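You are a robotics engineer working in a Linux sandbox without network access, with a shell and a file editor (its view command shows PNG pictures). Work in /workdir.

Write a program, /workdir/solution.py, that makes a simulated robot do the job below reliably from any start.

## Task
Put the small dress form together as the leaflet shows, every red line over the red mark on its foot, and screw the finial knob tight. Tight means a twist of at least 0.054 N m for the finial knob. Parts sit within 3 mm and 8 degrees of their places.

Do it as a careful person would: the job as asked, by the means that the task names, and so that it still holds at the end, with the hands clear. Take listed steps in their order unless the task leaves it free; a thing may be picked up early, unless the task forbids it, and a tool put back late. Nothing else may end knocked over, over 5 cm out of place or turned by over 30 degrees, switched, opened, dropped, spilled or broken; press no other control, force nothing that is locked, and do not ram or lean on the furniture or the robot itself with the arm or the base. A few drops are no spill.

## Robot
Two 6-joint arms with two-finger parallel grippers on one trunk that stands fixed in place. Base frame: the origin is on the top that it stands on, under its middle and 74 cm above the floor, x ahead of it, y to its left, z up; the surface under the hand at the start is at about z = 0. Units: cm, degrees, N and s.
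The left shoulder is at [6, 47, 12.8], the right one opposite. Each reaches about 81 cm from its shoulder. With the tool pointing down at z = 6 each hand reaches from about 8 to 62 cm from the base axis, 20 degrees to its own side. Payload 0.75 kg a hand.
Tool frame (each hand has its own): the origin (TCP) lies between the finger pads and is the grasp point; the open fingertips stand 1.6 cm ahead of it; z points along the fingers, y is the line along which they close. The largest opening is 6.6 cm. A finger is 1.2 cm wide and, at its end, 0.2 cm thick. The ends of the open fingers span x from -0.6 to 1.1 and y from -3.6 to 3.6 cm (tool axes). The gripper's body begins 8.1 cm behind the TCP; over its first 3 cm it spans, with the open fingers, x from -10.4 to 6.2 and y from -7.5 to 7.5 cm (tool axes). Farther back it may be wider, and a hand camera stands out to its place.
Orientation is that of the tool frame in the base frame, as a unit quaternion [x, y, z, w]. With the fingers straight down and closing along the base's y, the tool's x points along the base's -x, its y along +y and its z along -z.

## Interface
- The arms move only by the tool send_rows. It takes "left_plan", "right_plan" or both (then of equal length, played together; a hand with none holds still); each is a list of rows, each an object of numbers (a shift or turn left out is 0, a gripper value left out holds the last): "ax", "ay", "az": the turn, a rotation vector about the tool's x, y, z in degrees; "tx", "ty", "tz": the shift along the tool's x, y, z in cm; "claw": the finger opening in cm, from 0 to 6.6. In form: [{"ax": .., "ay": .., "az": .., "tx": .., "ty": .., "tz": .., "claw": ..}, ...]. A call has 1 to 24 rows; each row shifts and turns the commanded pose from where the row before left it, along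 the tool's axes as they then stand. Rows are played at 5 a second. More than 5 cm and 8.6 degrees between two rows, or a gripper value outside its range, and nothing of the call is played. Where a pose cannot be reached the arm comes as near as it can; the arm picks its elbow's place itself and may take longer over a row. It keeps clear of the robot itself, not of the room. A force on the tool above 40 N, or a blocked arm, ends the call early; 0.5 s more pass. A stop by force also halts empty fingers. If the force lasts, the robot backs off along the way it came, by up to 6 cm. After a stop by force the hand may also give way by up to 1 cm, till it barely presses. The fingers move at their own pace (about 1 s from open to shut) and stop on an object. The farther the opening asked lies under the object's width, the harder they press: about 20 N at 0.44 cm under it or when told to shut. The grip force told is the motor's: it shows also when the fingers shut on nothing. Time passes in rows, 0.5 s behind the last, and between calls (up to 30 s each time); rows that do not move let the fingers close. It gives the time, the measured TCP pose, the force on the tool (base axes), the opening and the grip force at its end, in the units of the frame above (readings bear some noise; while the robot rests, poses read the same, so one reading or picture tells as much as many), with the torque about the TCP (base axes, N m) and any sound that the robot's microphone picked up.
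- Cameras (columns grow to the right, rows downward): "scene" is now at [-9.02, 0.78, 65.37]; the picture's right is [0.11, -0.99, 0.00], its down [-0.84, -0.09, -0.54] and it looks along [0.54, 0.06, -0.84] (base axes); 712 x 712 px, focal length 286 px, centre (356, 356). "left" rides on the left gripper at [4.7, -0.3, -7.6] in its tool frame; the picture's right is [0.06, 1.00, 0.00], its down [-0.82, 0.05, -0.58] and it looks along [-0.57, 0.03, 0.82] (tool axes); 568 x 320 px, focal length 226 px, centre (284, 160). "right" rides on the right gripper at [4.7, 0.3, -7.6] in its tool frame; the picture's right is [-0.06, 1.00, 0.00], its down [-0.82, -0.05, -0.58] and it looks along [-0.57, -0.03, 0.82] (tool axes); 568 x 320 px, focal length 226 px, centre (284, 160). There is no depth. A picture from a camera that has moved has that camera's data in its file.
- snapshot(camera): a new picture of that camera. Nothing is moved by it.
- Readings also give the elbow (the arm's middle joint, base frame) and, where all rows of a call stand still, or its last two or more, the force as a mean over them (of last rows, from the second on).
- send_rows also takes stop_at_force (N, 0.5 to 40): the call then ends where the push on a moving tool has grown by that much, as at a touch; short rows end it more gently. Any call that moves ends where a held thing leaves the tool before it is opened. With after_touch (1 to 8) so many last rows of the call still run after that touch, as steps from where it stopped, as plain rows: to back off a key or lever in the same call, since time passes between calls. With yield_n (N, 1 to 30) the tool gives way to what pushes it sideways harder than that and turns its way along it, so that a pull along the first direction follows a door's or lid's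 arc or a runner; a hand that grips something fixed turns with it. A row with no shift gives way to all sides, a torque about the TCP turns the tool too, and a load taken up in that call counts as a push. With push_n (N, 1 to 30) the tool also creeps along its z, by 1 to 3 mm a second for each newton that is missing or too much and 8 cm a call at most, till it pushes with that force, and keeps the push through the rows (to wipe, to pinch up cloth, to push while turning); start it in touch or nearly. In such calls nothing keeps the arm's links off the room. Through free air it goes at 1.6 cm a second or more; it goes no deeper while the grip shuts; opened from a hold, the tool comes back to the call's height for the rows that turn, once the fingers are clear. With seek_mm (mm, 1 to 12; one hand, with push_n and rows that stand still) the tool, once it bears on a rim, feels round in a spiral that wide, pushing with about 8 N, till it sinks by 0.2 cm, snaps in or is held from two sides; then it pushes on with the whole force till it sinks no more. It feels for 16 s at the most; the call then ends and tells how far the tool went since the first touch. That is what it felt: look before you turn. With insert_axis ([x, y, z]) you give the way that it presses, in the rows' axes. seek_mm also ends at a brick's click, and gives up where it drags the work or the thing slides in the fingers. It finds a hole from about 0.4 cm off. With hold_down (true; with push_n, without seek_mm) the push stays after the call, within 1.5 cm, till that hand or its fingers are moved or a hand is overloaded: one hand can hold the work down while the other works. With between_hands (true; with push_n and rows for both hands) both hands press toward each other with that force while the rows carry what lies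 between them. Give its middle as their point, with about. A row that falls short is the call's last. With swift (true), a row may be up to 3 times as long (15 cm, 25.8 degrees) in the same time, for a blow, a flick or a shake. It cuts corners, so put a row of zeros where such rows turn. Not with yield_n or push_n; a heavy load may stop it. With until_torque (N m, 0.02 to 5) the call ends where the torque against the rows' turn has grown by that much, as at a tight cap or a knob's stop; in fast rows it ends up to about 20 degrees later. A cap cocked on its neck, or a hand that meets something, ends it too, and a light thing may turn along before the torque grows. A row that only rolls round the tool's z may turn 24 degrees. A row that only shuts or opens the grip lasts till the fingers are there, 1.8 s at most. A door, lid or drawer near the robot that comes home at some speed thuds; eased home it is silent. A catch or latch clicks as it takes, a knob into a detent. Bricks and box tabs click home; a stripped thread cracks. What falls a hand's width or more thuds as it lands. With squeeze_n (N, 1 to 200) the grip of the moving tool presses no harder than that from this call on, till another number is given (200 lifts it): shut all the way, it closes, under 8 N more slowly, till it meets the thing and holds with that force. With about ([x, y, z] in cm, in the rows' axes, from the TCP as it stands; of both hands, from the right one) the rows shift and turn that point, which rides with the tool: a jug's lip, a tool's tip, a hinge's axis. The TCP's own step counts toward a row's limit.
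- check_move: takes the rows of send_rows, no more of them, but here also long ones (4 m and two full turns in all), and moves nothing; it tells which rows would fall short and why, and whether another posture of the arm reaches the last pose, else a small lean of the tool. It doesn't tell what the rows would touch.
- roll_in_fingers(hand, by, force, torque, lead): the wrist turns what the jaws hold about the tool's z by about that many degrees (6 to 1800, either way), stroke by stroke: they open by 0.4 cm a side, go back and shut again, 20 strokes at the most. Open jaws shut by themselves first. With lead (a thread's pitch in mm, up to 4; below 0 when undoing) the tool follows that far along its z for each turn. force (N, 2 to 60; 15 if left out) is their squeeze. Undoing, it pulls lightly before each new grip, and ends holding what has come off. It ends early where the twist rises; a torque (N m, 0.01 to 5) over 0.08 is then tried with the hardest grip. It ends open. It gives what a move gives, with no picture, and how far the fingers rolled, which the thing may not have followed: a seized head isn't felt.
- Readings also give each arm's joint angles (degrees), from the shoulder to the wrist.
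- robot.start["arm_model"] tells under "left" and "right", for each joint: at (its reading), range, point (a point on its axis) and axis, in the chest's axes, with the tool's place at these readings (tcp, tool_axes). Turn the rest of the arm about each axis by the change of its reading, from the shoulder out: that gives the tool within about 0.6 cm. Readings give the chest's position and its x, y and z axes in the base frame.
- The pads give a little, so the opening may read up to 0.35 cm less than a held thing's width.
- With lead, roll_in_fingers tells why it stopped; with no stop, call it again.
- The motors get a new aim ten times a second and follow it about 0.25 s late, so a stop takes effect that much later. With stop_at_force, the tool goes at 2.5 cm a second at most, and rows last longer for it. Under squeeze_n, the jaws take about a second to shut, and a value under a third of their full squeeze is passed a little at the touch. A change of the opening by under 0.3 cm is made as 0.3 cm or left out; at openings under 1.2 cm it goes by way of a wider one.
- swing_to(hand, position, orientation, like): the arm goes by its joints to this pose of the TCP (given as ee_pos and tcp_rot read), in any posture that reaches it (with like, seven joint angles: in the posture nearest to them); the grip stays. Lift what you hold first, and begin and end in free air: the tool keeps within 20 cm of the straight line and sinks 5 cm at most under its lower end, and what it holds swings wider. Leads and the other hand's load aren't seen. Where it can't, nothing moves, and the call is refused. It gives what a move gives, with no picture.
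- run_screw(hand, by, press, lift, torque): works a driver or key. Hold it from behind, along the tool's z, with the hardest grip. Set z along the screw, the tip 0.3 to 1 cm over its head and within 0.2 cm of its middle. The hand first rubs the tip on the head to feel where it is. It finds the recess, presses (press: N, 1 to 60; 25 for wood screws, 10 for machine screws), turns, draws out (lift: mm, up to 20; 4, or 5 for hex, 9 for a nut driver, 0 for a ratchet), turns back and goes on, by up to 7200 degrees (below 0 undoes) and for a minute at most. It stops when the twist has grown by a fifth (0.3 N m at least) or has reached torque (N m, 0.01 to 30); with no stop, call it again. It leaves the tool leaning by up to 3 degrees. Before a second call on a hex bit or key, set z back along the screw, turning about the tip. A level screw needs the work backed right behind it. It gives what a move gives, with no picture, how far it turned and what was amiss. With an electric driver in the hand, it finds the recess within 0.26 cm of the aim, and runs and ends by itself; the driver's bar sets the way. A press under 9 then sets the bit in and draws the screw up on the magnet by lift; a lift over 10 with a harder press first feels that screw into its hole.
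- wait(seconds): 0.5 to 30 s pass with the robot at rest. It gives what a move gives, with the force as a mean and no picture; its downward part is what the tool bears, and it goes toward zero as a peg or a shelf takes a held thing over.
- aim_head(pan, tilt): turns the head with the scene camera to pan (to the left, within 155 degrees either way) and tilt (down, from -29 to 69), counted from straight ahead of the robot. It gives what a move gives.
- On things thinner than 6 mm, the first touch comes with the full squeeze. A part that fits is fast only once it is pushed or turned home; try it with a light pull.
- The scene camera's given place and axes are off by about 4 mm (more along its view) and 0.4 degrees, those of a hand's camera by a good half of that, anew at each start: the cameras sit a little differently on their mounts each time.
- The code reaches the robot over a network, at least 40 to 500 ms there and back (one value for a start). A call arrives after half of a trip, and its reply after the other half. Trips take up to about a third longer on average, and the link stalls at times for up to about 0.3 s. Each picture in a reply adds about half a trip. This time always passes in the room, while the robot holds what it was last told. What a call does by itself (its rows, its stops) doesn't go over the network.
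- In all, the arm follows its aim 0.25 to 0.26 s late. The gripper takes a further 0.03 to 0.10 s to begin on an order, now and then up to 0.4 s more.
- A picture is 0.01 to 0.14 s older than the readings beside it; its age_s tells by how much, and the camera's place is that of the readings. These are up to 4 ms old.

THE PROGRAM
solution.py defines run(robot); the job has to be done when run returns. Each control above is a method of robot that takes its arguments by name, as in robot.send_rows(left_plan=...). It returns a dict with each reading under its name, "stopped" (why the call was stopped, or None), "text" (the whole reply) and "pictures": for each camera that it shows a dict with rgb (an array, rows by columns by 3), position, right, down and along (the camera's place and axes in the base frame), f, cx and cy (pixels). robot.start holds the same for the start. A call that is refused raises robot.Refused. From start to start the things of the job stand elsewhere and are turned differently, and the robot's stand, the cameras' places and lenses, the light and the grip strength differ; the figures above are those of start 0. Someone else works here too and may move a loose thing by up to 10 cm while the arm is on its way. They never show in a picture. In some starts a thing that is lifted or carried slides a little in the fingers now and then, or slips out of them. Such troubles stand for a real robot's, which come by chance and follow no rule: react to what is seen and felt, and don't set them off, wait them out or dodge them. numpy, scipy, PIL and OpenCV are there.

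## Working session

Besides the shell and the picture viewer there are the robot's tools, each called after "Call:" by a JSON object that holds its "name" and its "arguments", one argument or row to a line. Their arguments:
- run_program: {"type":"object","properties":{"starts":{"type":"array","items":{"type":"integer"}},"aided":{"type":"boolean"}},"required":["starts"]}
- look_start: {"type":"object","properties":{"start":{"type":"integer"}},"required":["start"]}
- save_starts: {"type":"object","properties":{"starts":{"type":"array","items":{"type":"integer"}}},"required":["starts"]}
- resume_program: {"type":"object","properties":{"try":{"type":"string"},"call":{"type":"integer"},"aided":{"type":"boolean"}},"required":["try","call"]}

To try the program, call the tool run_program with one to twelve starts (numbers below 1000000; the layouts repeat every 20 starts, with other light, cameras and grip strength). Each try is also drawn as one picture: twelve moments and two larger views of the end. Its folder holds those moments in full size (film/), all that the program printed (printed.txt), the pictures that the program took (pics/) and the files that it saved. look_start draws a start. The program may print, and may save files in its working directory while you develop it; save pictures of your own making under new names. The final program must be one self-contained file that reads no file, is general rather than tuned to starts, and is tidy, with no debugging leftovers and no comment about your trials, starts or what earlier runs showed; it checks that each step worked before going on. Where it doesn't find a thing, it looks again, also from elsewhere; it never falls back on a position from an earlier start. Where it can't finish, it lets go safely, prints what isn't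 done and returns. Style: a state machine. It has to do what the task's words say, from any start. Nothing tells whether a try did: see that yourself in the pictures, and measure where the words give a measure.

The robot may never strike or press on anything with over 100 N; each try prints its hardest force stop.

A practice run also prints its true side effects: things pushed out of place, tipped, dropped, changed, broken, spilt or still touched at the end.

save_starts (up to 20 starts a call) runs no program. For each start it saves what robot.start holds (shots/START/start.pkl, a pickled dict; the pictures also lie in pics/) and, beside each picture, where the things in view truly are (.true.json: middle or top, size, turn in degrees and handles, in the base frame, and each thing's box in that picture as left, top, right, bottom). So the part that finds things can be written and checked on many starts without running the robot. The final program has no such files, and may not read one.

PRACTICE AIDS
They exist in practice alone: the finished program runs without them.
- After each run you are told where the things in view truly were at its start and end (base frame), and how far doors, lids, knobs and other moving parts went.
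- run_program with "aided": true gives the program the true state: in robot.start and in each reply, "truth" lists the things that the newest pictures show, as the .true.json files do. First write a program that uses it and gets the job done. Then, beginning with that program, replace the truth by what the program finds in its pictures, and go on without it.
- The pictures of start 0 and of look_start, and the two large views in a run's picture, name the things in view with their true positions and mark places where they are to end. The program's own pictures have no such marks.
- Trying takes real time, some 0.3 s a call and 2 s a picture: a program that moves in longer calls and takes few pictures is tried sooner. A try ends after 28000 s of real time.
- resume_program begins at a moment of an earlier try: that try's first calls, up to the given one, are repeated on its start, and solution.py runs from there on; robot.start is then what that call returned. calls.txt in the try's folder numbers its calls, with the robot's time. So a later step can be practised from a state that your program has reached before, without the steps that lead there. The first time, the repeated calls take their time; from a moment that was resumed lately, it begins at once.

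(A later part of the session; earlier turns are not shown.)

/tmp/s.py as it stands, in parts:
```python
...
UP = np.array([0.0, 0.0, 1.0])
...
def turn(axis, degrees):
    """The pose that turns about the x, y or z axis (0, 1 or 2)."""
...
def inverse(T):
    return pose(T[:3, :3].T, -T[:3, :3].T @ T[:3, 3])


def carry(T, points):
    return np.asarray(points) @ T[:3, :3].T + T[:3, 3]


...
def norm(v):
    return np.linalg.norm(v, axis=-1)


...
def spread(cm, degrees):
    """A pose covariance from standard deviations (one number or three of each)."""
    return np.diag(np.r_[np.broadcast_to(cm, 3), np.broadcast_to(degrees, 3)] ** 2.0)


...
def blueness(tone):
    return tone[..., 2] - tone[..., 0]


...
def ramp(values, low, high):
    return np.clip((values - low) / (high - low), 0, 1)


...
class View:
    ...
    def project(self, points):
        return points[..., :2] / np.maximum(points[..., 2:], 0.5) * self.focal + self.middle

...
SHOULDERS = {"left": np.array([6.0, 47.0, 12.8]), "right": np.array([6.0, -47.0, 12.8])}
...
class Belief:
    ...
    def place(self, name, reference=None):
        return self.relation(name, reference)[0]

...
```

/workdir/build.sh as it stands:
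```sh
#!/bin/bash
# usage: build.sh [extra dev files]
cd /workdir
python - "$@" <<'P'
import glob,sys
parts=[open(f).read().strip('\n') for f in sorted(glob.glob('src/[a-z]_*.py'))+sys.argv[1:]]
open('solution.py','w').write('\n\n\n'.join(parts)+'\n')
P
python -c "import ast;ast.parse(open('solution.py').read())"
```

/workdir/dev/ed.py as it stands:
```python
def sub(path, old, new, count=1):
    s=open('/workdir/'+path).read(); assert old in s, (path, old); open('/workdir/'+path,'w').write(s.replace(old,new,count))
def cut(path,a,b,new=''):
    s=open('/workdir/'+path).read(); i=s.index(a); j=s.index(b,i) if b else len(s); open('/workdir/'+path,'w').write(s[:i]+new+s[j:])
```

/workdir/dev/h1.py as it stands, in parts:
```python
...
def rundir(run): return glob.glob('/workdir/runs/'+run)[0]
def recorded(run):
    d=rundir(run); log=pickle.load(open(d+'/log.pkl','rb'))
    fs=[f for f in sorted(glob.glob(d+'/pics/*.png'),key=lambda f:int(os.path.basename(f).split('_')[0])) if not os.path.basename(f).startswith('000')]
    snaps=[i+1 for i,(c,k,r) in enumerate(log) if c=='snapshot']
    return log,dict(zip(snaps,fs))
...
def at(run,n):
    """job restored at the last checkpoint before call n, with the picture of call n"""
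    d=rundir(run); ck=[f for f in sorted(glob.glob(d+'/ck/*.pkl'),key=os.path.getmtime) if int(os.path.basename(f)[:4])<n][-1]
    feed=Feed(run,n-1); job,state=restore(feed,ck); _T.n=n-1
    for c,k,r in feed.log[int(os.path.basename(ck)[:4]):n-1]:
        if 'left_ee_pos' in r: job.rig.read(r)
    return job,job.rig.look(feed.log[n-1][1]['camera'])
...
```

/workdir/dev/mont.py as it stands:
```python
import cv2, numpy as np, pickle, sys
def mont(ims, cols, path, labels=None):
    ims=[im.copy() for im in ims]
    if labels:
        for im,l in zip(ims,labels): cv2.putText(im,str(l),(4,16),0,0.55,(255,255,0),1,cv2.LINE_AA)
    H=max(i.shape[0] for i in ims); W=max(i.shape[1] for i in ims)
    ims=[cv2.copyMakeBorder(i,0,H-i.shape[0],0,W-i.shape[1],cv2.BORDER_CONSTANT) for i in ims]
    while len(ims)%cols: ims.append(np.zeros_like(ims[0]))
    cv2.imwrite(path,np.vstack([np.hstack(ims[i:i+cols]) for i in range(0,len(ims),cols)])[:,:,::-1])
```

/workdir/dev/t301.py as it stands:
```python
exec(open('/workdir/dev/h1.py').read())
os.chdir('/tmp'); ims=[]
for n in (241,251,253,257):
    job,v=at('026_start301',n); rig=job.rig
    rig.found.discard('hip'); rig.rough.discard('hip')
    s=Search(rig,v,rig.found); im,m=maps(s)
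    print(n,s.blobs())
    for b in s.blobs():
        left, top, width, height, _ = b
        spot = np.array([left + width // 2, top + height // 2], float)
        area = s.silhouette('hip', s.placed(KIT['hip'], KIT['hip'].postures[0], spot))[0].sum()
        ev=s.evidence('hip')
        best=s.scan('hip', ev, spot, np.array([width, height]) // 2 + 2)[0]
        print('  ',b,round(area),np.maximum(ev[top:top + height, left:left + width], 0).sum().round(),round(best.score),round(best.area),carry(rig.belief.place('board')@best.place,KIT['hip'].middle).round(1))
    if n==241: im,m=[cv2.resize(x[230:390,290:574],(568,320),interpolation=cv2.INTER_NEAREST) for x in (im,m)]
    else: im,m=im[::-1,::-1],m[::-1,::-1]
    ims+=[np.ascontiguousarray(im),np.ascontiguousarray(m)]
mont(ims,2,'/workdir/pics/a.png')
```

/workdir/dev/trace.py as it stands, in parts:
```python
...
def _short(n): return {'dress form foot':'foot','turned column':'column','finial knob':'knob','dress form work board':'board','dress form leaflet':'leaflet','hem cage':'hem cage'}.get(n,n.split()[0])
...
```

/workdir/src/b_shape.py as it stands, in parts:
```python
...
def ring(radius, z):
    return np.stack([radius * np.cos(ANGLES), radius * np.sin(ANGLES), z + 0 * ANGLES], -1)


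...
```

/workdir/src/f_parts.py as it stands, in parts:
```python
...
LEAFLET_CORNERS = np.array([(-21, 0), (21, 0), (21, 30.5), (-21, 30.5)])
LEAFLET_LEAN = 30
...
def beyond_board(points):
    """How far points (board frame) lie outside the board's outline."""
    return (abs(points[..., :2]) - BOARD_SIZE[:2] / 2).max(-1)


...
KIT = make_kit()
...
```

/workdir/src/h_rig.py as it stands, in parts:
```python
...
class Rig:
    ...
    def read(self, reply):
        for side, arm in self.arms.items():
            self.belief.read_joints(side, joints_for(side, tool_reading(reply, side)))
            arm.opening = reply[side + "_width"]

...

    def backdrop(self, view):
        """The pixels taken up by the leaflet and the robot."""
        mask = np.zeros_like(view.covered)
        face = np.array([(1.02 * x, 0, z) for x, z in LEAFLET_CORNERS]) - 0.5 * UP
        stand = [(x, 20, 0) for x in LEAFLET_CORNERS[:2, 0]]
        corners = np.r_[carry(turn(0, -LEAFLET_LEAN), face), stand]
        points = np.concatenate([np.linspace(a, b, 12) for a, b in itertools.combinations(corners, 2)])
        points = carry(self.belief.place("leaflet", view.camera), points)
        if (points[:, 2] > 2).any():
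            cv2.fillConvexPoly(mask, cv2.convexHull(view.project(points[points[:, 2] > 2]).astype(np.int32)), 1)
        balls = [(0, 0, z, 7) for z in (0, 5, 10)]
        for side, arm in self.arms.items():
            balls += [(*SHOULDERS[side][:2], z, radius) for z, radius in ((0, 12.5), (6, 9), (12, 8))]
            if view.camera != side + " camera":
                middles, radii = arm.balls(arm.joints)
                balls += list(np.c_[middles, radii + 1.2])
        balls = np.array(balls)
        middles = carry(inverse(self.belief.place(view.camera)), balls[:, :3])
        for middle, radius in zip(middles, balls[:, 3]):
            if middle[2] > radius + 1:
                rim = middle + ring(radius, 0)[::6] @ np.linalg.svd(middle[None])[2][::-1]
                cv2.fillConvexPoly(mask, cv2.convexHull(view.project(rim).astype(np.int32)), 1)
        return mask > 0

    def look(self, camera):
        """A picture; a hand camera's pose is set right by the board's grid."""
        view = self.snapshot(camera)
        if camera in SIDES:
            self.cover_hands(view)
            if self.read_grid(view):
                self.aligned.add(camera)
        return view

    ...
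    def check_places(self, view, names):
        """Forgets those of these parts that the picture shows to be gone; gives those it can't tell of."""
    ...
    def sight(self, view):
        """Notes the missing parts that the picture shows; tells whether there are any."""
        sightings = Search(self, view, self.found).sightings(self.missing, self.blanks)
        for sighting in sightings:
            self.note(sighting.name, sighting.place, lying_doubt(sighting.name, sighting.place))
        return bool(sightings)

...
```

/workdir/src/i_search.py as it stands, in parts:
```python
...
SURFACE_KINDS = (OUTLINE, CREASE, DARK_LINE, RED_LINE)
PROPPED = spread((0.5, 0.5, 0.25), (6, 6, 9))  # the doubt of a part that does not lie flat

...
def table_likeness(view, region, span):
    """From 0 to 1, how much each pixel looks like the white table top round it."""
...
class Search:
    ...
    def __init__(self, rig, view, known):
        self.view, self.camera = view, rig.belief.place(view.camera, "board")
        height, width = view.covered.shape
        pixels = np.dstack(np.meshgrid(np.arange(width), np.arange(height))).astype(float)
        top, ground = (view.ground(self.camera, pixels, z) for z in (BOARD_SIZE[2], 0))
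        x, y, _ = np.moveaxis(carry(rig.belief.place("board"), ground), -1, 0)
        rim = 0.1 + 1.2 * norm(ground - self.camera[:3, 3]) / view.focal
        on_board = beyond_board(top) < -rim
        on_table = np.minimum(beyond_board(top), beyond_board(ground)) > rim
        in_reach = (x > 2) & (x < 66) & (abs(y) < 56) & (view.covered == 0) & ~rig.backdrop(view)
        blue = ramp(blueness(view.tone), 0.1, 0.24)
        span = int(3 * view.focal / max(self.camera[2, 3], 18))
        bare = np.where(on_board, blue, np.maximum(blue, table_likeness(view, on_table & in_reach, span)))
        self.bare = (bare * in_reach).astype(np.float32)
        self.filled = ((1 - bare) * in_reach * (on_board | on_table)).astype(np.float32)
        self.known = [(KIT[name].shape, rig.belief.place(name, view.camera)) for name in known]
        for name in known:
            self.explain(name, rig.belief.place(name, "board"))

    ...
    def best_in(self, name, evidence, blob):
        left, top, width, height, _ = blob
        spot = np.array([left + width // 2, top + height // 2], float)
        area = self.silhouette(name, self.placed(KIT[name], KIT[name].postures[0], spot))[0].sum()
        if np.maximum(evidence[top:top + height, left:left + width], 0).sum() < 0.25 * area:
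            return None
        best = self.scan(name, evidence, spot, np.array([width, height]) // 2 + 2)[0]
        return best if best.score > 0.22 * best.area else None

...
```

View /workdir/pics/a.png

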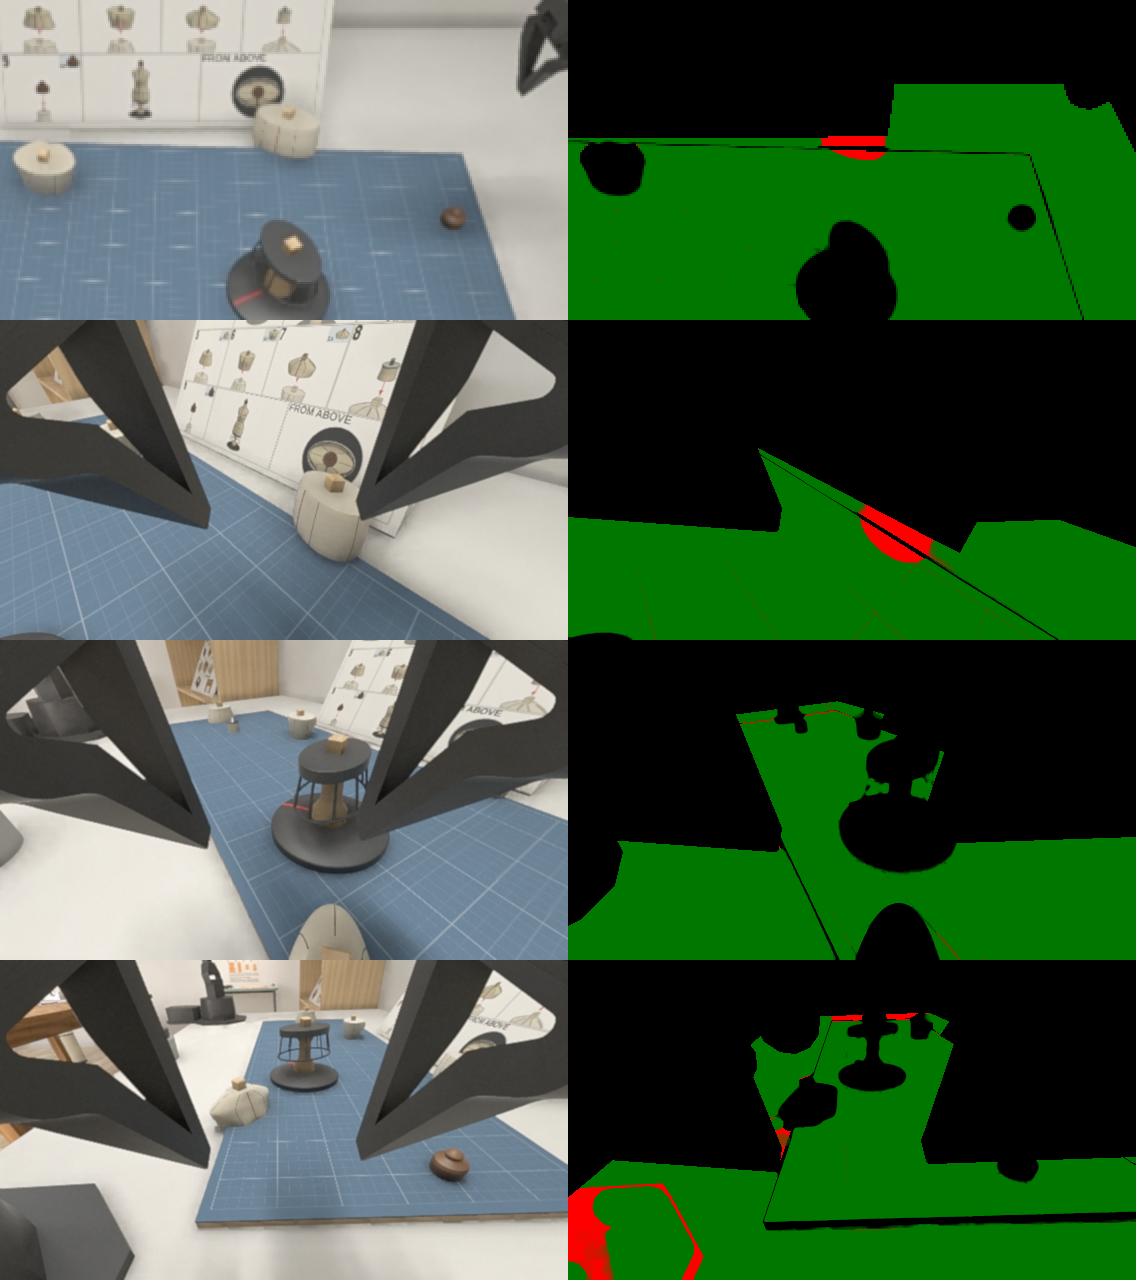

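```bash
cd /workdir && ls -t dev | head -50 | tr '\n' ' '; echo; cat dev/load.py; cat dev/x7.py; cat dev/drop.py; grep -l "sight(" dev/*.py
```

```text
t301.py tw.py falltest.py trace.py drop.py h1.py x9.py see.py tr.sh x8.py x7.py ed.py v8.py v7.py v6.py v5.py v4.py v3.py v2.py v1.py x6.py x5.py x4.py x3.py servo3.py servo2.py replay.py socketview.py plantest.py Q_torso.pkl Q_foot.pkl Q_neck.pkl Q_cage.pkl Q_column.pkl Q_knob.pkl shapefit2.py data2.py x2.py xbase.py servolog.py ov.py fake.py x1.py load.py fingerfit.py P_cage.pkl P_column.pkl P_knob.pkl P_foot.pkl P_neck.pkl 
import glob, json, pickle, os, sys, time
for _f in sorted(glob.glob('/workdir/src/[a-y]_*.py')): exec(compile(open(_f).read(), _f, 'exec'))
sys.path.insert(0,'/workdir/dev')
from mont import mont
np.set_printoptions(precision=2, suppress=True, linewidth=200)
def loadpic(path):
    p=json.load(open(path[:-4]+'.json')); p['rgb']=cv2.imread(path)[:,:,::-1].copy(); return p
COL=[(0,255,0),(255,255,0),(0,255,255),(255,0,255),(255,255,255)]
def draw(view,marksets,box=None,z=3,flip=True,sup=None):
    H,W=view.rgb.shape[:2]
    if box is None:
        uv=np.vstack([view.project(m.points) for m in marksets]); lo=uv.min(0)-12; hi=uv.max(0)+12
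        box=(int(max(lo[0],0)),int(max(lo[1],0)),int(min(hi[0],W)),int(min(hi[1],H)))
    if z>20: z=z/max(box[2]-box[0],box[3]-box[1])
    im=(255*np.clip(view.rgb[box[1]:box[3],box[0]:box[2]]/255.,0,1)**0.7).astype(np.uint8)
    im=cv2.resize(im,None,fx=z,fy=z,interpolation=cv2.INTER_CUBIC)
    for j,m in enumerate(marksets):
        for i,(p,k) in enumerate(zip((view.project(m.points)-box[:2]+.5)*z-.5,m.kinds)):
            c=COL[k] if sup is None or sup[j][i]>0.3 else (255,0,0)
            cv2.circle(im,(int(round(p[0])),int(round(p[1]))),1,c,-1)
    return np.ascontiguousarray(im[::-1,::-1]) if flip else im
def short(n): return {'dress form foot':'foot','turned column':'column','hem cage':'cage','finial knob':'knob','dress form work board':'board','dress form leaflet':'leaflet'}.get(n,n.split()[0])
def truth_of(start):
    tr={}
    for f in sorted(glob.glob(f'/workdir/shots/{start}/pics/*.true.json')):
        j=json.load(open(f))
        for t in (j if isinstance(j,list) else j['things']): tr[short(t['name'])]=t
    return tr
RESUME=None
def _examine_log(f=Search.close_up):
    def g(self,names,middle):
        ms=f(self,names,middle)
        if ms:
            m=ms[0]; lead=m.rating-max((o.rating for o in ms if m.differs(o)),default=0); P=self.camera@m.fit.pose
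            print(f'  [{self.view.n}] {self.view.camera[0]} close-up {m.name} share {m.fit.share(*SURFACE_KINDS):.2f} lead {lead:.2f} red {m.fit.red_mark:.2f} tilt {tilt_of(P):.0f}'); _overlay(self.view,m.name,m.fit)
        else: print(f'  [{self.view.n}] close-up nothing')
        return ms
    Search.close_up=g
_examine_log()
def _vs_truth(job):
    out=[]
    for n in ORDER:
        if n in job.rig.found and n in _T.truth and job.belief.parents[n]=='board':
            T=job.belief.place(n); t=_T.truth[n]; out.append(f"{n[:4]} d{norm(carry(T,KIT[n].middle)[:2]-t['centre'][:2]):.1f} t{tilt_of(T):.0f}/{t['tilt']}"+(f" y{wrap(yaw_of(T)-t['yaw'],360/KIT[n].symmetry):.0f}" if n not in('neck','knob') and t['tilt']<45 else ''))
    return ' | '.join(out)
_choose1=Job.choose
def _choose2(self):
    first=self.site is None and not self.rig.rough and not self.rig.missing
    if first: say('KNOWN',_vs_truth(self))
    return _choose1(self)
Job.choose=_choose2
def run(robot):
    import sys,contextlib,io,traceback
    if not RESUME: _pickle.dump(robot.start,open('start.pkl','wb'))
    job,state=restore(robot,RESUME) if RESUME else (Job(robot),State.WAKE)
    with open('trace.txt','w',buffering=1) as f, contextlib.redirect_stdout(f):
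        try: _drive_states(job,state); job.report()
        except Exception: traceback.print_exc(file=f)
    lines=open('trace.txt').read().split('\n'); notes=[l[:110] for l in lines if l and not l.startswith(('[','  ['))]
    print('\n'.join(notes[-8:])); say('built',len(job.rig.built)); dump_log(robot)
# dev only: opens the fingers once per part while it is carried, to practise the recovery
MAX_CALLS=2000
_DROPS=set(ORDER[1:]); _rng=np.random.default_rng()
_send0=Arm.send
def _send(self,rows,**o):
    if self.held in _DROPS and len(rows)>11 and 'tx' in rows[0] and _rng.random()<0.7:
        _DROPS.discard(self.held); k=int(_rng.integers(4,len(rows)-4)); rows=[dict(r) for r in rows[:k+3]]
        rows[k]['claw']=6.6
        _send0(self,rows); z=self.tool[2,3]; self.rig.call('wait',seconds=1); self.claw(0); self.command=None
        say('  DROPPED',self.held,f'from z={z:.0f}'); _T.dropped=self.held
        raise Trouble('practice drop')
    return _send0(self,rows,**o)
Arm.send=_send
_survey0=Job.survey
def _survey(self):
    r=_survey0(self); n=getattr(_T,'dropped',None)
    if n and n in _T.truth: t=_T.truth[n]; say('  LANDED',n,t['centre'],'tilt',t['tilt'],'yaw',t['yaw']); _T.dropped=None
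    return r
Job.survey=_survey
```

```bash
cd /workdir && cat dev/trace.py; cp -r src /tmp/src_before_leaflet
```

```text
# ---- development tracing (not part of the final program) ----
import pickle as _pickle, time as _time, os as _os
np.set_printoptions(precision=2, suppress=True, linewidth=200)
_COL=[(0,255,0),(255,255,0),(0,255,255),(255,0,255),(255,255,255)]
def _short(n): return {'dress form foot':'foot','turned column':'column','finial knob':'knob','dress form work board':'board','dress form leaflet':'leaflet','hem cage':'hem cage'}.get(n,n.split()[0])
class _T: n=0; log=[]; truth={}; clock=0; last=None
_call0=Rig.call
def _call(self,control,**kw):
    _T.n+=1
    r=_call0(self,control,**kw)
    _T.last=r
    if 'clock' in r: _T.clock=r['clock']
    for t in r.get('truth',[]) or []: _T.truth[_short(t['name'])]=t
    _T.log.append((control,kw,{k:v for k,v in r.items() if k!='pictures'}))
    txt=r.get('text','')
    if r.get('stopped') or control in('roll_in_fingers',) or 'sound' in r or 'short' in txt: print(f'  [{_T.n}] {control} ->',r.get('stopped'),'|',' '.join(l for l in txt.split('\n') if not l.startswith(('left_','right_','chest','head','clock')))[:500])
    return r
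Rig.call=_call
def say(*a): print(f'[{_T.n} {_T.clock:.0f}s]',*a,flush=True)
_snap0=Rig.snapshot
def _snap(self,camera):
    v=_snap0(self,camera); v.n=_T.n; v.drawn=[]; return v
Rig.snapshot=_snap
def _overlay(view,name,fit):
    _os.makedirs('ov',exist_ok=True)
    view.drawn.append(fit); H,W=view.rgb.shape[:2]
    uv=np.vstack([view.project(f.marks.points) for f in view.drawn]); c=(uv.min(0)+uv.max(0))/2; r=max((uv.max(0)-uv.min(0)).max()/2+12,45)
    z=440/(2*r); M=np.array([[z,0,220-z*c[0]],[0,z,220-z*c[1]]])
    im=cv2.warpAffine((255*np.clip(view.rgb/230,0,1)**.7).astype(np.uint8),M,(440,440),flags=cv2.INTER_CUBIC)
    for f in view.drawn:
        for p,k,s in zip(view.project(f.marks.points)*z+M[:,2],f.marks.kinds,f.support):
            cv2.circle(im,(int(round(p[0])),int(round(p[1]))),1,_COL[k] if s>.3 else (255,0,0),-1)
    if not view.camera.startswith('scene'): im=np.ascontiguousarray(im[::-1,::-1])
    cv2.putText(im,f'{view.n} {view.camera[0]} {name} {fit.share():.2f}',(4,16),0,.55,(255,255,0),1,cv2.LINE_AA)
    cv2.imwrite(f'ov/{view.n:04d}.jpg',im[:,:,::-1])
_match0=Rig.match
def _match(self,view,name):
    before=self.belief.place(name,view.camera); fit=_match0(self,view,name)
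    if fit is None: print(f'  [{view.n}] {view.camera[0]} {name} not in view'); return fit
    cam=self.belief.place(view.camera)
    print(f'  [{view.n}] {view.camera[0]} {name} n={len(fit.support)} share={fit.share():.2f} moved={offset(cam@fit.pose,cam@before)}')
    _overlay(view,name,fit); return fit
Rig.match=_match
_drive0=Arm.drive
def _drive(self,path,*a,**k):
    _drive0(self,path,*a,**k)
    if TRACE_MOVES: print(f'  [{_T.n}] {self.side[0]} drive {len(path)} dq={self.joints-path[-1]} miss={offset(tool_at(self.side,self.joints),tool_at(self.side,path[-1]))[:3]} F={_T.last[self.side+"_contact_force"]}')
Arm.drive=_drive
TRACE_MOVES=False
def true_pose(t):
    return shift(t['centre'][0],t['centre'][1],t['foot_top_z'][0])@turn(2,t['yaw'])
def dump_log(robot): _pickle.dump(_T.log,open('log.pkl','wb'))
def _wrap_states():
    for st in State:
        nm=st.name.lower()
        if hasattr(Job,nm):
            def f(self,_f=getattr(Job,nm),_n=st.name):
                t0=_time.process_time(); r=_f(self); m=self.move; extra=''
                if _n=='CHOOSE' and r is State.REACH: extra=f'{m.name} {m.arm.side} way={m.pinch.way} fits={m.fits} from {self.belief.place(m.name)[:2,3]} tilt {tilt_of(self.belief.place(m.name)):.0f} to {m.target[:2,3]} tilt {tilt_of(m.target):.0f} hand tilt {180-tilt_of(self.belief.place(m.name)@m.grip):.0f}/{180-tilt_of(m.target@m.grip):.0f}'
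                if _n in('ALIGN','INSERT','RELEASE'): extra=f'{m.name} astray {self.astray(m.name)} sd {np.sqrt(np.diag(self.belief.expect(m.name,KIT[m.name].carrier)[1]))} F={_T.last.get(m.arm.side+"_contact_force")}'+(f' true {_T.truth[m.name]["centre"]} yaw {_T.truth[m.name]["yaw"]} tilt {_T.truth[m.name]["tilt"]}' if m.name in _T.truth else '')
                if _n in('SCREW','TIGHTEN','INSPECT','STRAIGHTEN'): extra=f'gap {self.astray("knob")[2]:.2f} free {np.mean(self.free_twists or [0]):.3f} twisted {np.array([self.twisted(n) for n in ORDER[2:7]]).round(1)} true {[int(wrap(_T.truth[n]["yaw"]-_T.truth["foot"]["yaw"],360/min(KIT[n].symmetry,4 if n!="knob" else 1))) for n in ORDER[1:] if n in _T.truth and "foot" in _T.truth]}'
                if _n=='GRASP': extra=f'{m.name} w={m.arm.opening} inhand {offset(self.belief.values[m.name],inverse(m.grip))[:3]}'
                say(_n,'->',r.name,extra,f'cpu {_time.process_time()-t0:.1f}'); return r
            setattr(Job,nm,f)
_wrap_states()
_extra0=Job.extra_twist
def _extra(self):
    t=_extra0(self); say(f'  extra twist {t:.3f} at {self.builder.joints[5]:.0f} w={self.builder.opening}'); return t
Job.extra_twist=_extra
def _pack(job,state):
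    rig=job.rig; d={}
    def conv(v):
        if isinstance(v,Arm): return ('arm',v.side)
        if isinstance(v,Move): return ('move',{k:conv(x) for k,x in v.__dict__.items()})
        if isinstance(v,Pinch): return ('pinch',[(n,i) for n in KIT for i,p in enumerate(KIT[n].pinches) if p is v][0])
        if isinstance(v,State): return ('state',v.name)
        return ('raw',v)
    return dict(state=state.name,belief=rig.belief.__dict__,arms={s:{k:v for k,v in a.__dict__.items() if k!='rig'} for s,a in rig.arms.items()},
        rig={k:v for k,v in rig.__dict__.items() if k not in('robot','belief','arms')},job={k:conv(v) for k,v in job.__dict__.items() if k not in('rig','belief')},n=_T.n,truth=_T.truth)
def checkpoint(job,state):
    _os.makedirs('ck',exist_ok=True); _pickle.dump(_pack(job,state),open(f'ck/{_T.n:04d}_{state.name}.pkl','wb'))
def restore(robot,path):
    d=_pickle.load(open(path,'rb')); class_=type('R',(),{}); fake=class_(); fake.start=_pickle.load(open('/workdir/shots/0/start.pkl','rb'))
    job=Job(fake); rig=job.rig; rig.robot=robot; rig.belief.__dict__.update(d['belief']); rig.__dict__.update(d['rig'])
    for s,a in d['arms'].items(): rig.arms[s].__dict__.update(a)
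    def conv(t):
        k,v=t
        if k=='arm': return rig.arms[v]
        if k=='move': return Move(**{a:conv(x) for a,x in v.items()})
        if k=='pinch': return KIT[v[0]].pinches[v[1]]
        if k=='state': return State[v]
        return v
    for k,t in d['job'].items(): setattr(job,k,conv(t))
    _T.n=d['n']; _T.truth=d['truth']; _T.last=robot.start
    return job,State[d['state']]
MAX_CALLS=1300
def _drive_states(job,state):
    n0=_T.n
    while state is not State.DONE and _T.n<n0+MAX_CALLS:
        checkpoint(job,state)
        state=job.step(state)
```

```bash
cd /workdir && cat > dev/reg1.py <<'E'
# survey / close-up regression on recorded runs: usage reg1.py OUT pattern...
exec(open('/workdir/dev/h1.py').read())
import re
os.chdir('/tmp'); out={}
runs=sorted(os.path.basename(r) for p in sys.argv[2:] for r in glob.glob('/workdir/runs/'+p))
for run in runs:
    d=rundir(run); log,files=recorded(run)
    cks=sorted(glob.glob(d+'/ck/*.pkl'),key=os.path.getmtime)
    for f,g in zip(cks,cks[1:]):
        a,b=int(os.path.basename(f)[:4]),int(os.path.basename(g)[:4])
        if 'SURVEY' not in f: continue
        ns=[n for n in files if a<n<=b and log[n-1][1]['camera']=='scene']
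        if not ns: continue
        n=ns[-1]
        with contextlib.redirect_stdout(io.StringIO()):
            job,v=at(run,n); rig=job.rig; rig.check_places(v,rig.loose); miss=list(rig.missing)
            if not miss: continue
            t0=time.process_time(); rig.sight(v); t=time.process_time()-t0
        tr={}
        for c,k,r in log[:n]:
            for x in r.get('truth') or []: tr[_short(x['name'])]=x
        res={}
        for m in miss:
            res[m]=None if m not in rig.found else round(float(norm(carry(rig.belief.place(m),KIT[m].middle)[:2]-tr[m]['centre'][:2])),1) if m in tr else -1
        out[run,n]=res
        print(run,n,f'{t:.1f}s',{k:v for k,v in res.items() if v is None or v>1.2},flush=True)
pickle.dump(out,open(sys.argv[1],'wb'))
E
python dev/reg1.py /tmp/reg_old.pkl '023_*' '024_*' '025_*' '026_*' > /tmp/reg_old.txt 2>&1; grep -v '{}' /tmp/reg_old.txt; wc -l /tmp/reg_old.txt
```

```text
023_start240 11 2.1s {'waist': 61.6, 'shoulder': 61.7}
023_start252 11 2.5s {'hip': 1.7}
025_start262 11 2.3s {'waist': 1.3}
025_start262 260 0.2s {'bust': None}
025_start263 11 1.9s {'waist': 44.1, 'bust': 22.9, 'shoulder': 36.0}
025_start265 11 1.8s {'waist': 23.9, 'bust': 23.2}
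025_start266 11 1.8s {'waist': 62.5, 'shoulder': 63.5}
026_start301 129 0.2s {'hem cage': 1.5}
026_start301 241 0.2s {'hip': None}
026_start301 262 0.2s {'hip': None}
026_start301 285 0.2s {'hip': None}
026_start301 308 0.2s {'hip': None}
026_start301 331 0.2s {'hip': None}
026_start301 356 0.2s {'hip': None}
026_start301 379 0.2s {'hip': None}
026_start307 649 0.2s {'knob': None}
026_start312 11 2.4s {'hip': 1.4}
026_start312 615 0.2s {'knob': None}
75 /tmp/reg_old.txt
```

```bash
cd /workdir && python - <<'E'
exec(open('dev/ed.py').read())
cut('src/h_rig.py','    def backdrop(self, view):','    def look(self, camera):','''    def leaflet_pixels(self, view):
        mask = np.zeros_like(view.covered)
        face = np.array([(1.02 * x, 0, z) for x, z in LEAFLET_CORNERS]) - 0.5 * UP
        stand = [(x, 20, 0) for x in LEAFLET_CORNERS[:2, 0]]
        corners = np.r_[carry(turn(0, -LEAFLET_LEAN), face), stand]
        points = np.concatenate([np.linspace(a, b, 12) for a, b in itertools.combinations(corners, 2)])
        points = carry(self.belief.place("leaflet", view.camera), points)
        if (points[:, 2] > 2).any():
            cv2.fillConvexPoly(mask, cv2.convexHull(view.project(points[points[:, 2] > 2]).astype(np.int32)), 1)
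        return mask > 0

    def robot_pixels(self, view):
        mask = view.covered.copy()
        balls = [(0, 0, z, 7) for z in (0, 5, 10)]
        for side, arm in self.arms.items():
            balls += [(*SHOULDERS[side][:2], z, radius) for z, radius in ((0, 12.5), (6, 9), (12, 8))]
            if view.camera != side + " camera":
                middles, radii = arm.balls(arm.joints)
                balls += list(np.c_[middles, radii + 1.2])
        balls = np.array(balls)
        middles = carry(inverse(self.belief.place(view.camera)), balls[:, :3])
        for middle, radius in zip(middles, balls[:, 3]):
            if middle[2] > radius + 1:
                rim = middle + ring(radius, 0)[::6] @ np.linalg.svd(middle[None])[2][::-1]
                cv2.fillConvexPoly(mask, cv2.convexHull(view.project(rim).astype(np.int32)), 1)
        return mask > 0

''')
cut('src/i_search.py','        rim = 0.1 + 1.2 * norm(ground','        self.known = [','''        distance = norm(ground - self.camera[:3, 3])
        rim = 0.1 + 1.2 * distance / view.focal
        on_board = beyond_board(top) < -rim
        on_table = np.minimum(beyond_board(top), beyond_board(ground)) > rim
        in_reach = (x > 2) & (x < 66) & (abs(y) < 56) & (distance < 3 * self.camera[2, 3]) & ~rig.robot_pixels(view)
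        weights = in_reach * np.where(rig.leaflet_pixels(view), ON_LEAFLET, 1)
        blue = ramp(blueness(view.tone), 0.1, 0.24)
        span = int(3 * view.focal / max(self.camera[2, 3], 18))
        bare = np.where(on_board, blue, np.maximum(blue, table_likeness(view, on_table & (weights == 1), span)))
        self.bare = (bare * weights).astype(np.float32)
        self.filled = ((1 - bare) * weights * (on_board | on_table)).astype(np.float32)
''')
sub('src/i_search.py','PROPPED = spread(','ON_LEAFLET = 0.4  # the weight of a pixel that may be one of the leaflet\'s drawings\nPROPPED = spread(')
sub('src/i_search.py','0).sum() < 0.25 * area:','0).sum() < 0.12 * area:')
E
cat dev/ed.py; grep -n backdrop src/*.py; sed -n 56,80p src/i_search.py; python dev/t301.py; python dev/reg1.py /tmp/reg_new.pkl '023_*' '024_*' '025_*' '026_*' > /tmp/reg_new.txt 2>&1; grep -v '{}' /tmp/reg_new.txt
```

```text
def sub(path, old, new, count=1):
    s=open('/workdir/'+path).read(); assert old in s, (path, old); open('/workdir/'+path,'w').write(s.replace(old,new,count))
def cut(path,a,b,new=''):
    s=open('/workdir/'+path).read(); i=s.index(a); j=s.index(b,i) if b else len(s); open('/workdir/'+path,'w').write(s[:i]+new+s[j:])
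    weights, size = white.astype(np.float32), (81, 81)
    change = view.tone - cv2.blur(view.tone * weights[..., None], size) / (cv2.blur(weights, size)[..., None] + 1e-6)
    likeness = ramp(blueness(change), -0.085, -0.035) * ramp(change.mean(2), -0.45, -0.2)
    likeness = np.where(outlined(view, span), likeness, 1).astype(np.float32)
    return cv2.morphologyEx(likeness, cv2.MORPH_OPEN, disc(span // 3))


class Search:
    """What a picture shows lying on the board and the table round it, besides the known parts."""

    def __init__(self, rig, view, known):
        self.view, self.camera = view, rig.belief.place(view.camera, "board")
        height, width = view.covered.shape
        pixels = np.dstack(np.meshgrid(np.arange(width), np.arange(height))).astype(float)
        top, ground = (view.ground(self.camera, pixels, z) for z in (BOARD_SIZE[2], 0))
        x, y, _ = np.moveaxis(carry(rig.belief.place("board"), ground), -1, 0)
        distance = norm(ground - self.camera[:3, 3])
        rim = 0.1 + 1.2 * distance / view.focal
        on_board = beyond_board(top) < -rim
        on_table = np.minimum(beyond_board(top), beyond_board(ground)) > rim
        in_reach = (x > 2) & (x < 66) & (abs(y) < 56) & (distance < 3 * self.camera[2, 3]) & ~rig.robot_pixels(view)
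        weights = in_reach * np.where(rig.leaflet_pixels(view), ON_LEAFLET, 1)
        blue = ramp(blueness(view.tone), 0.1, 0.24)
        span = int(3 * view.focal / max(self.camera[2, 3], 18))
        bare = np.where(on_board, blue, np.maximum(blue, table_likeness(view, on_table & (weights == 1), span)))
241 [(np.int32(417), np.int32(298), np.int32(32), np.int32(5), np.int32(157)), (np.int32(427), np.int32(305), np.int32(19), np.int32(5), np.int32(76))]
   (np.int32(417), np.int32(298), np.int32(32), np.int32(5), np.int32(157)) 767 154.0 356 794 [ 53.  -18.9   3.5]
   (np.int32(427), np.int32(305), np.int32(19), np.int32(5), np.int32(76)) 790 55.0 161 707 [ 50.7 -19.1   3.4]
251 [(np.int32(213), np.int32(77), np.int32(62), np.int32(43), np.int32(931)), (np.int32(203), np.int32(84), np.int32(73), np.int32(51), np.int32(1091))]
   (np.int32(213), np.int32(77), np.int32(62), np.int32(43), np.int32(931)) 9507 1519.0 2102 9129 [ 54.8 -21.9   2.6]
   (np.int32(203), np.int32(84), np.int32(73), np.int32(51), np.int32(1091)) 8482 2133.0 2597 7960 [ 55.5 -19.6   2.6]
253 []
257 [(np.int32(433), np.int32(0), np.int32(21), np.int32(41), np.int32(367)), (np.int32(524), np.int32(0), np.int32(44), np.int32(94), np.int32(3005)), (np.int32(446), np.int32(47), np.int32(5), np.int32(7), np.int32(23)), (np.int32(467), np.int32(85), np.int32(18), np.int32(12), np.int32(89)), (np.int32(346), np.int32(131), np.int32(14), np.int32(21), np.int32(176))]
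   (np.int32(433), np.int32(0), np.int32(21), np.int32(41), np.int32(367)) 20367 141.0 -4366 17570 [ 17.6 -45.2   2.9]
   (np.int32(524), np.int32(0), np.int32(44), np.int32(94), np.int32(3005)) 18827 618.0 -198 17052 [  4.3 -37.5   2.5]
   (np.int32(446), np.int32(47), np.int32(5), np.int32(7), np.int32(23)) 15301 15.0 -8322 12168 [ 16.1 -42.5   2.6]
   (np.int32(467), np.int32(85), np.int32(18), np.int32(12), np.int32(89)) 10350 50.0 -3286 9274 [ 10.7 -37.6   2.5]
   (np.int32(346), np.int32(131), np.int32(14), np.int32(21), np.int32(176)) 4953 79.0 -499 4710 [ 19.1 -31.8   2.5]
023_start240 11 3.0s {'waist': 61.6, 'shoulder': 61.7}
025_start262 11 3.1s {'waist': 1.3}
025_start262 260 0.2s {'bust': None}
025_start263 11 3.2s {'waist': 44.1, 'bust': 22.9, 'shoulder': 36.3}
025_start265 11 2.7s {'waist': 23.9, 'bust': 23.2}
025_start266 11 3.2s {'waist': 62.5, 'shoulder': 63.5}
026_start301 129 0.2s {'hem cage': 1.5}
026_start301 241 0.3s {'hip': 1.5}
026_start301 262 0.3s {'hip': 1.5}
026_start301 285 0.3s {'hip': 1.5}
026_start301 308 0.3s {'hip': 1.5}
026_start301 331 0.3s {'hip': 1.5}
026_start301 356 0.3s {'hip': 1.5}
026_start301 379 0.3s {'hip': 1.5}
026_start307 649 0.2s {'knob': None}
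026_start312 615 0.2s {'knob': None}
```

View /workdir/pics/a.png

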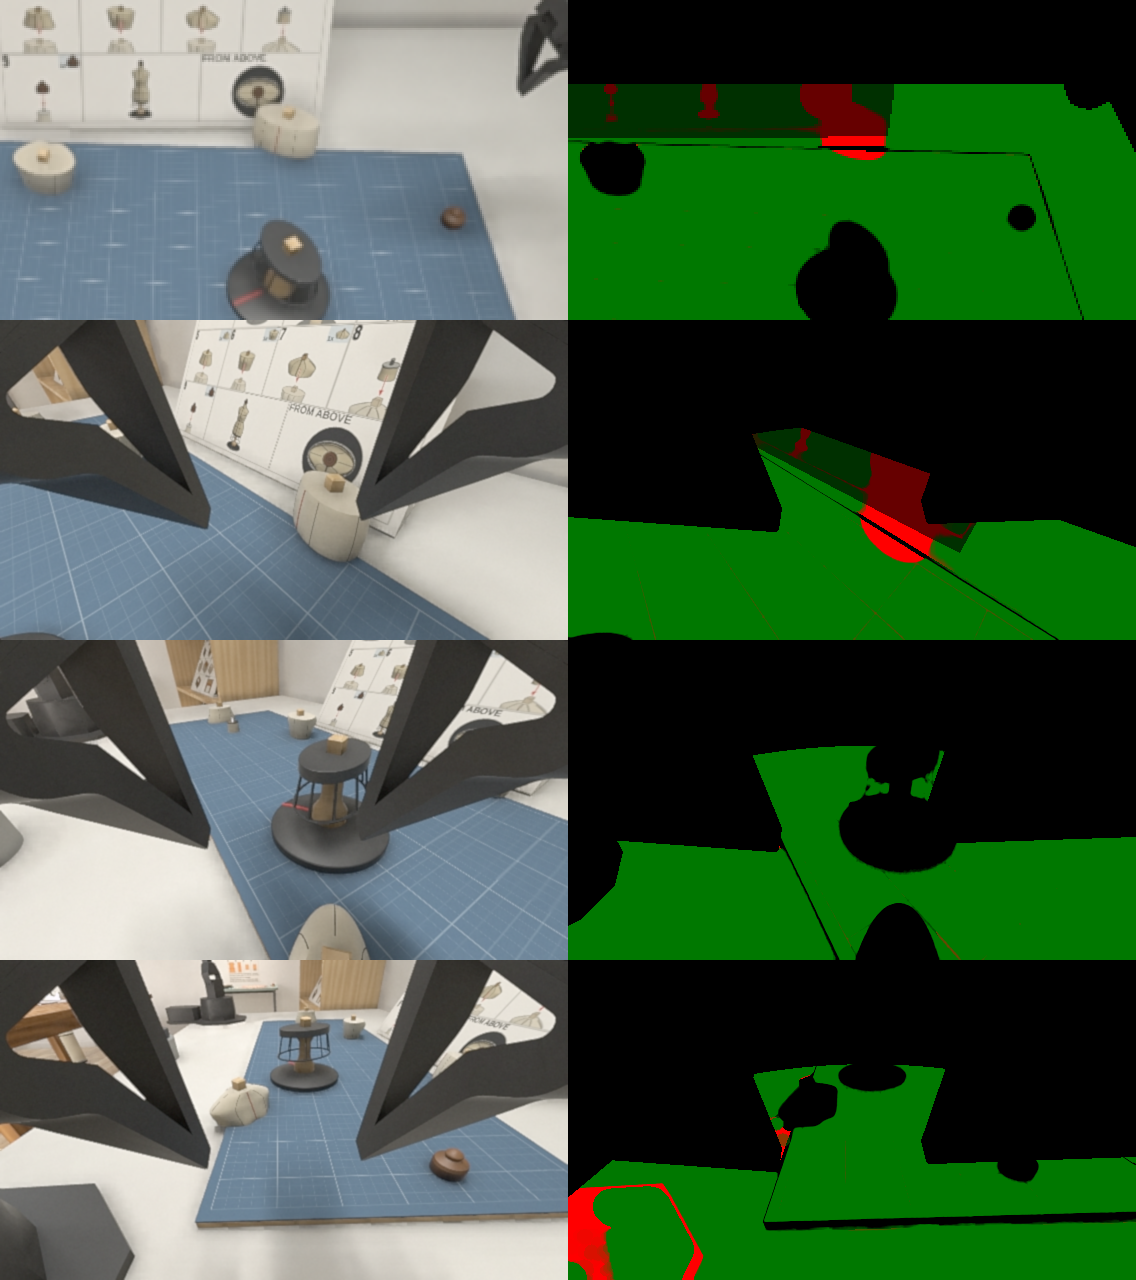

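```bash
cd /workdir && ls runs/026_start301/ck | grep -E '^02[234]'; sed -n 236,244p runs/026_start301/calls.txt | cut -c1-150; echo "RESUME='/workdir/runs/026_start301/ck/0239_SURVEY.pkl'" > dev/res.py; ./build.sh dev/trace.py dev/x7.py dev/res.py
```

```text
0224_RECOVER.pkl
0226_CHECK_FORM.pkl
0239_SURVEY.pkl
0241_SWEEP.pkl
236 455.1 s send_rows
237 455.1 s snapshot
238 459.4 s send_rows
239 459.5 s snapshot
240 464.9 s send_rows
241 465.0 s snapshot
242 469.2 s send_rows
243 469.3 s snapshot
244 472.8 s send_rows
```

Call:
{"name": "resume_program", "arguments": {
  "try": "026_start301",
  "call": 239,
  "aided": true
}}

```text
start 301: the program ran to its end; ended at 1211 s after 439 calls; force stops 0; side effects: none; picture: runs/027_start301/film.png
truly, at the start (base frame, cm): dress form foot middle [40.4, -1.8, 2.3], turned -92.0 degrees; turned column middle [23.1, -11.9, 4.8], turned 68.0 degrees; hem cage middle [25.9, 0.6, 3.0], turned 36.0 degrees; hip section middle [48.7, -24.2, 3.5], turned 12.0 degrees; waist section middle [38.4, 33.9, 3.2], turned -168.0 degrees; bust section middle [47.4, 10.0, 3.6], turned 78.0 degrees; shoulder section middle [22.1, -26.2, 3.2], turned 44.0 degrees; neck section middle [36.9, 22.0, 2.5], turned 74.0 degrees; finial knob middle [40.7, -37.8, 2.2], turned 52.0 degrees; dress form work board middle [37.4, -1.7, 0.5], turned -92.0 degrees; dress form leaflet middle [66.5, -4.0, 13.3], turned -90.0 degrees
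truly, at the end (base frame, cm): dress form foot middle [31.0, -16.1, 2.3], turned -158.0 degrees; turned column middle [31.0, -16.1, 6.4], turned -64.0 degrees; hem cage middle [31.0, -16.1, 7.0], turned 28.0 degrees; hip section middle [31.1, -16.2, 11.7], turned -154.0 degrees; waist section middle [31.1, -16.2, 15.4], turned -158.0 degrees; bust section middle [30.9, -15.9, 19.2], turned -159.0 degrees; shoulder section middle [30.9, -16.0, 23.0], turned -159.0 degrees; neck section middle [31.0, -16.2, 25.7], turned 112.0 degrees; finial knob middle [31.0, -16.2, 27.6], turned 171.0 degrees; dress form work board middle [37.4, -1.7, 0.5], turned -92.0 degrees
SET_DOWN: the left arm was stopped in row 8 (left hand): the held thing left the tool; the commanded pose is n
Done: the form is put together and its knob is tight.
[678 1211s] built 9
```

```bash
cd /workdir && for r in runs/02[3-7]_*; do grep -H -B4 -A0 "^[A-Z_]*: the .* left the tool" $r/trace.txt | grep -E "CHOOSE -> REACH|left the tool" | grep -v send_rows | cut -c1-130; done; echo; for r in runs/02[3-7]_*; do echo $r $(grep -E "^[A-Z_]+: " $r/trace.txt | grep -v practice | cut -c1-60 | tr '\n' '|'); done
```

```text
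runs/023_start248/trace.txt:SET_DOWN: the left arm was stopped in row 16 (left hand): the held thing left the tool; the commanded 
runs/023_start252/trace.txt:TIGHTEN: the right arm was stopped in row 6 (right hand): the held thing left the tool; the commanded 
runs/023_start252/trace.txt:TIGHTEN: the right arm was stopped in row 6 (right hand): the held thing left the tool; the commanded 
runs/024_start253/trace.txt:ALIGN: the right arm was stopped in row 17 (right hand): the held thing left the tool; the commanded p
runs/024_start258/trace.txt:SET_DOWN: the right arm was stopped in row 11 (right hand): the held thing left the tool; the commande
runs/024_start258/trace.txt:ALIGN: the left arm was stopped in row 5 (left hand): the held thing left the tool; the commanded pose
runs/025_start262/trace.txt:ALIGN: the left arm was stopped in row 14 (left hand): the held thing left the tool; the commanded pos
runs/026_start307/trace.txt:GRASP: the right arm was stopped in row 8 (right hand): the held thing left the tool; the commanded po
runs/026_start309/trace.txt:GRASP: the left arm was stopped in row 6 (left hand): the held thing left the tool; the commanded pose
runs/026_start312/trace.txt:GRASP: the right arm was stopped in row 6 (right hand): the held thing left the tool; the commanded po
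runs/027_start301/trace.txt:SET_DOWN: the left arm was stopped in row 8 (left hand): the held thing left the tool; the commanded p

runs/023_start234 REACH: the neck is not where it was|REACH: no free way for the right arm|INSERT: the neck does not go on|
runs/023_start240
runs/023_start242
runs/023_start248 REACH: the hip is not where it was|SET_DOWN: the left arm was stopped in row 16 (left hand): th|
runs/023_start249
runs/023_start250 REACH: the neck is not where it was|
runs/023_start251 REACH: no free way for the right arm|
runs/023_start252 TIGHTEN: the right arm was stopped in row 6 (right hand): th|TIGHTEN: the right arm was stopped in row 6 (right hand): th|
runs/024_start244
runs/024_start253 ALIGN: the right arm was stopped in row 17 (right hand): the|
runs/024_start254 REACH: the foot is not where it was|
runs/024_start255 REACH: the foot is not where it was|
runs/024_start257 REACH: the foot is not where it was|
runs/024_start258 SET_DOWN: the right arm was stopped in row 11 (right hand): |ALIGN: the left arm was stopped in row 5 (left hand): the he|REACH: the knob is not where it was|
runs/024_start259 REACH: the bust is not where it was|
runs/024_start272
runs/025_start262 ALIGN: the left arm was stopped in row 14 (left hand): the h|
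runs/025_start263 REACH: the hem cage is not where it was|
runs/025_start265
runs/025_start266 REACH: the hem cage is not where it was|
runs/025_start276 GRASP: the fingers did not shut on the shoulder|
runs/025_start278
runs/026_start301 REACH: the hip is not where it was|SURVEY: not found: hip|
runs/026_start307 GRASP: the right arm was stopped in row 8 (right hand): the |
runs/026_start309 GRASP: the left arm was stopped in row 6 (left hand): the he|
runs/026_start312 GRASP: the right arm was stopped in row 6 (right hand): the |
runs/027_start301 SET_DOWN: the left arm was stopped in row 8 (left hand): the|
```

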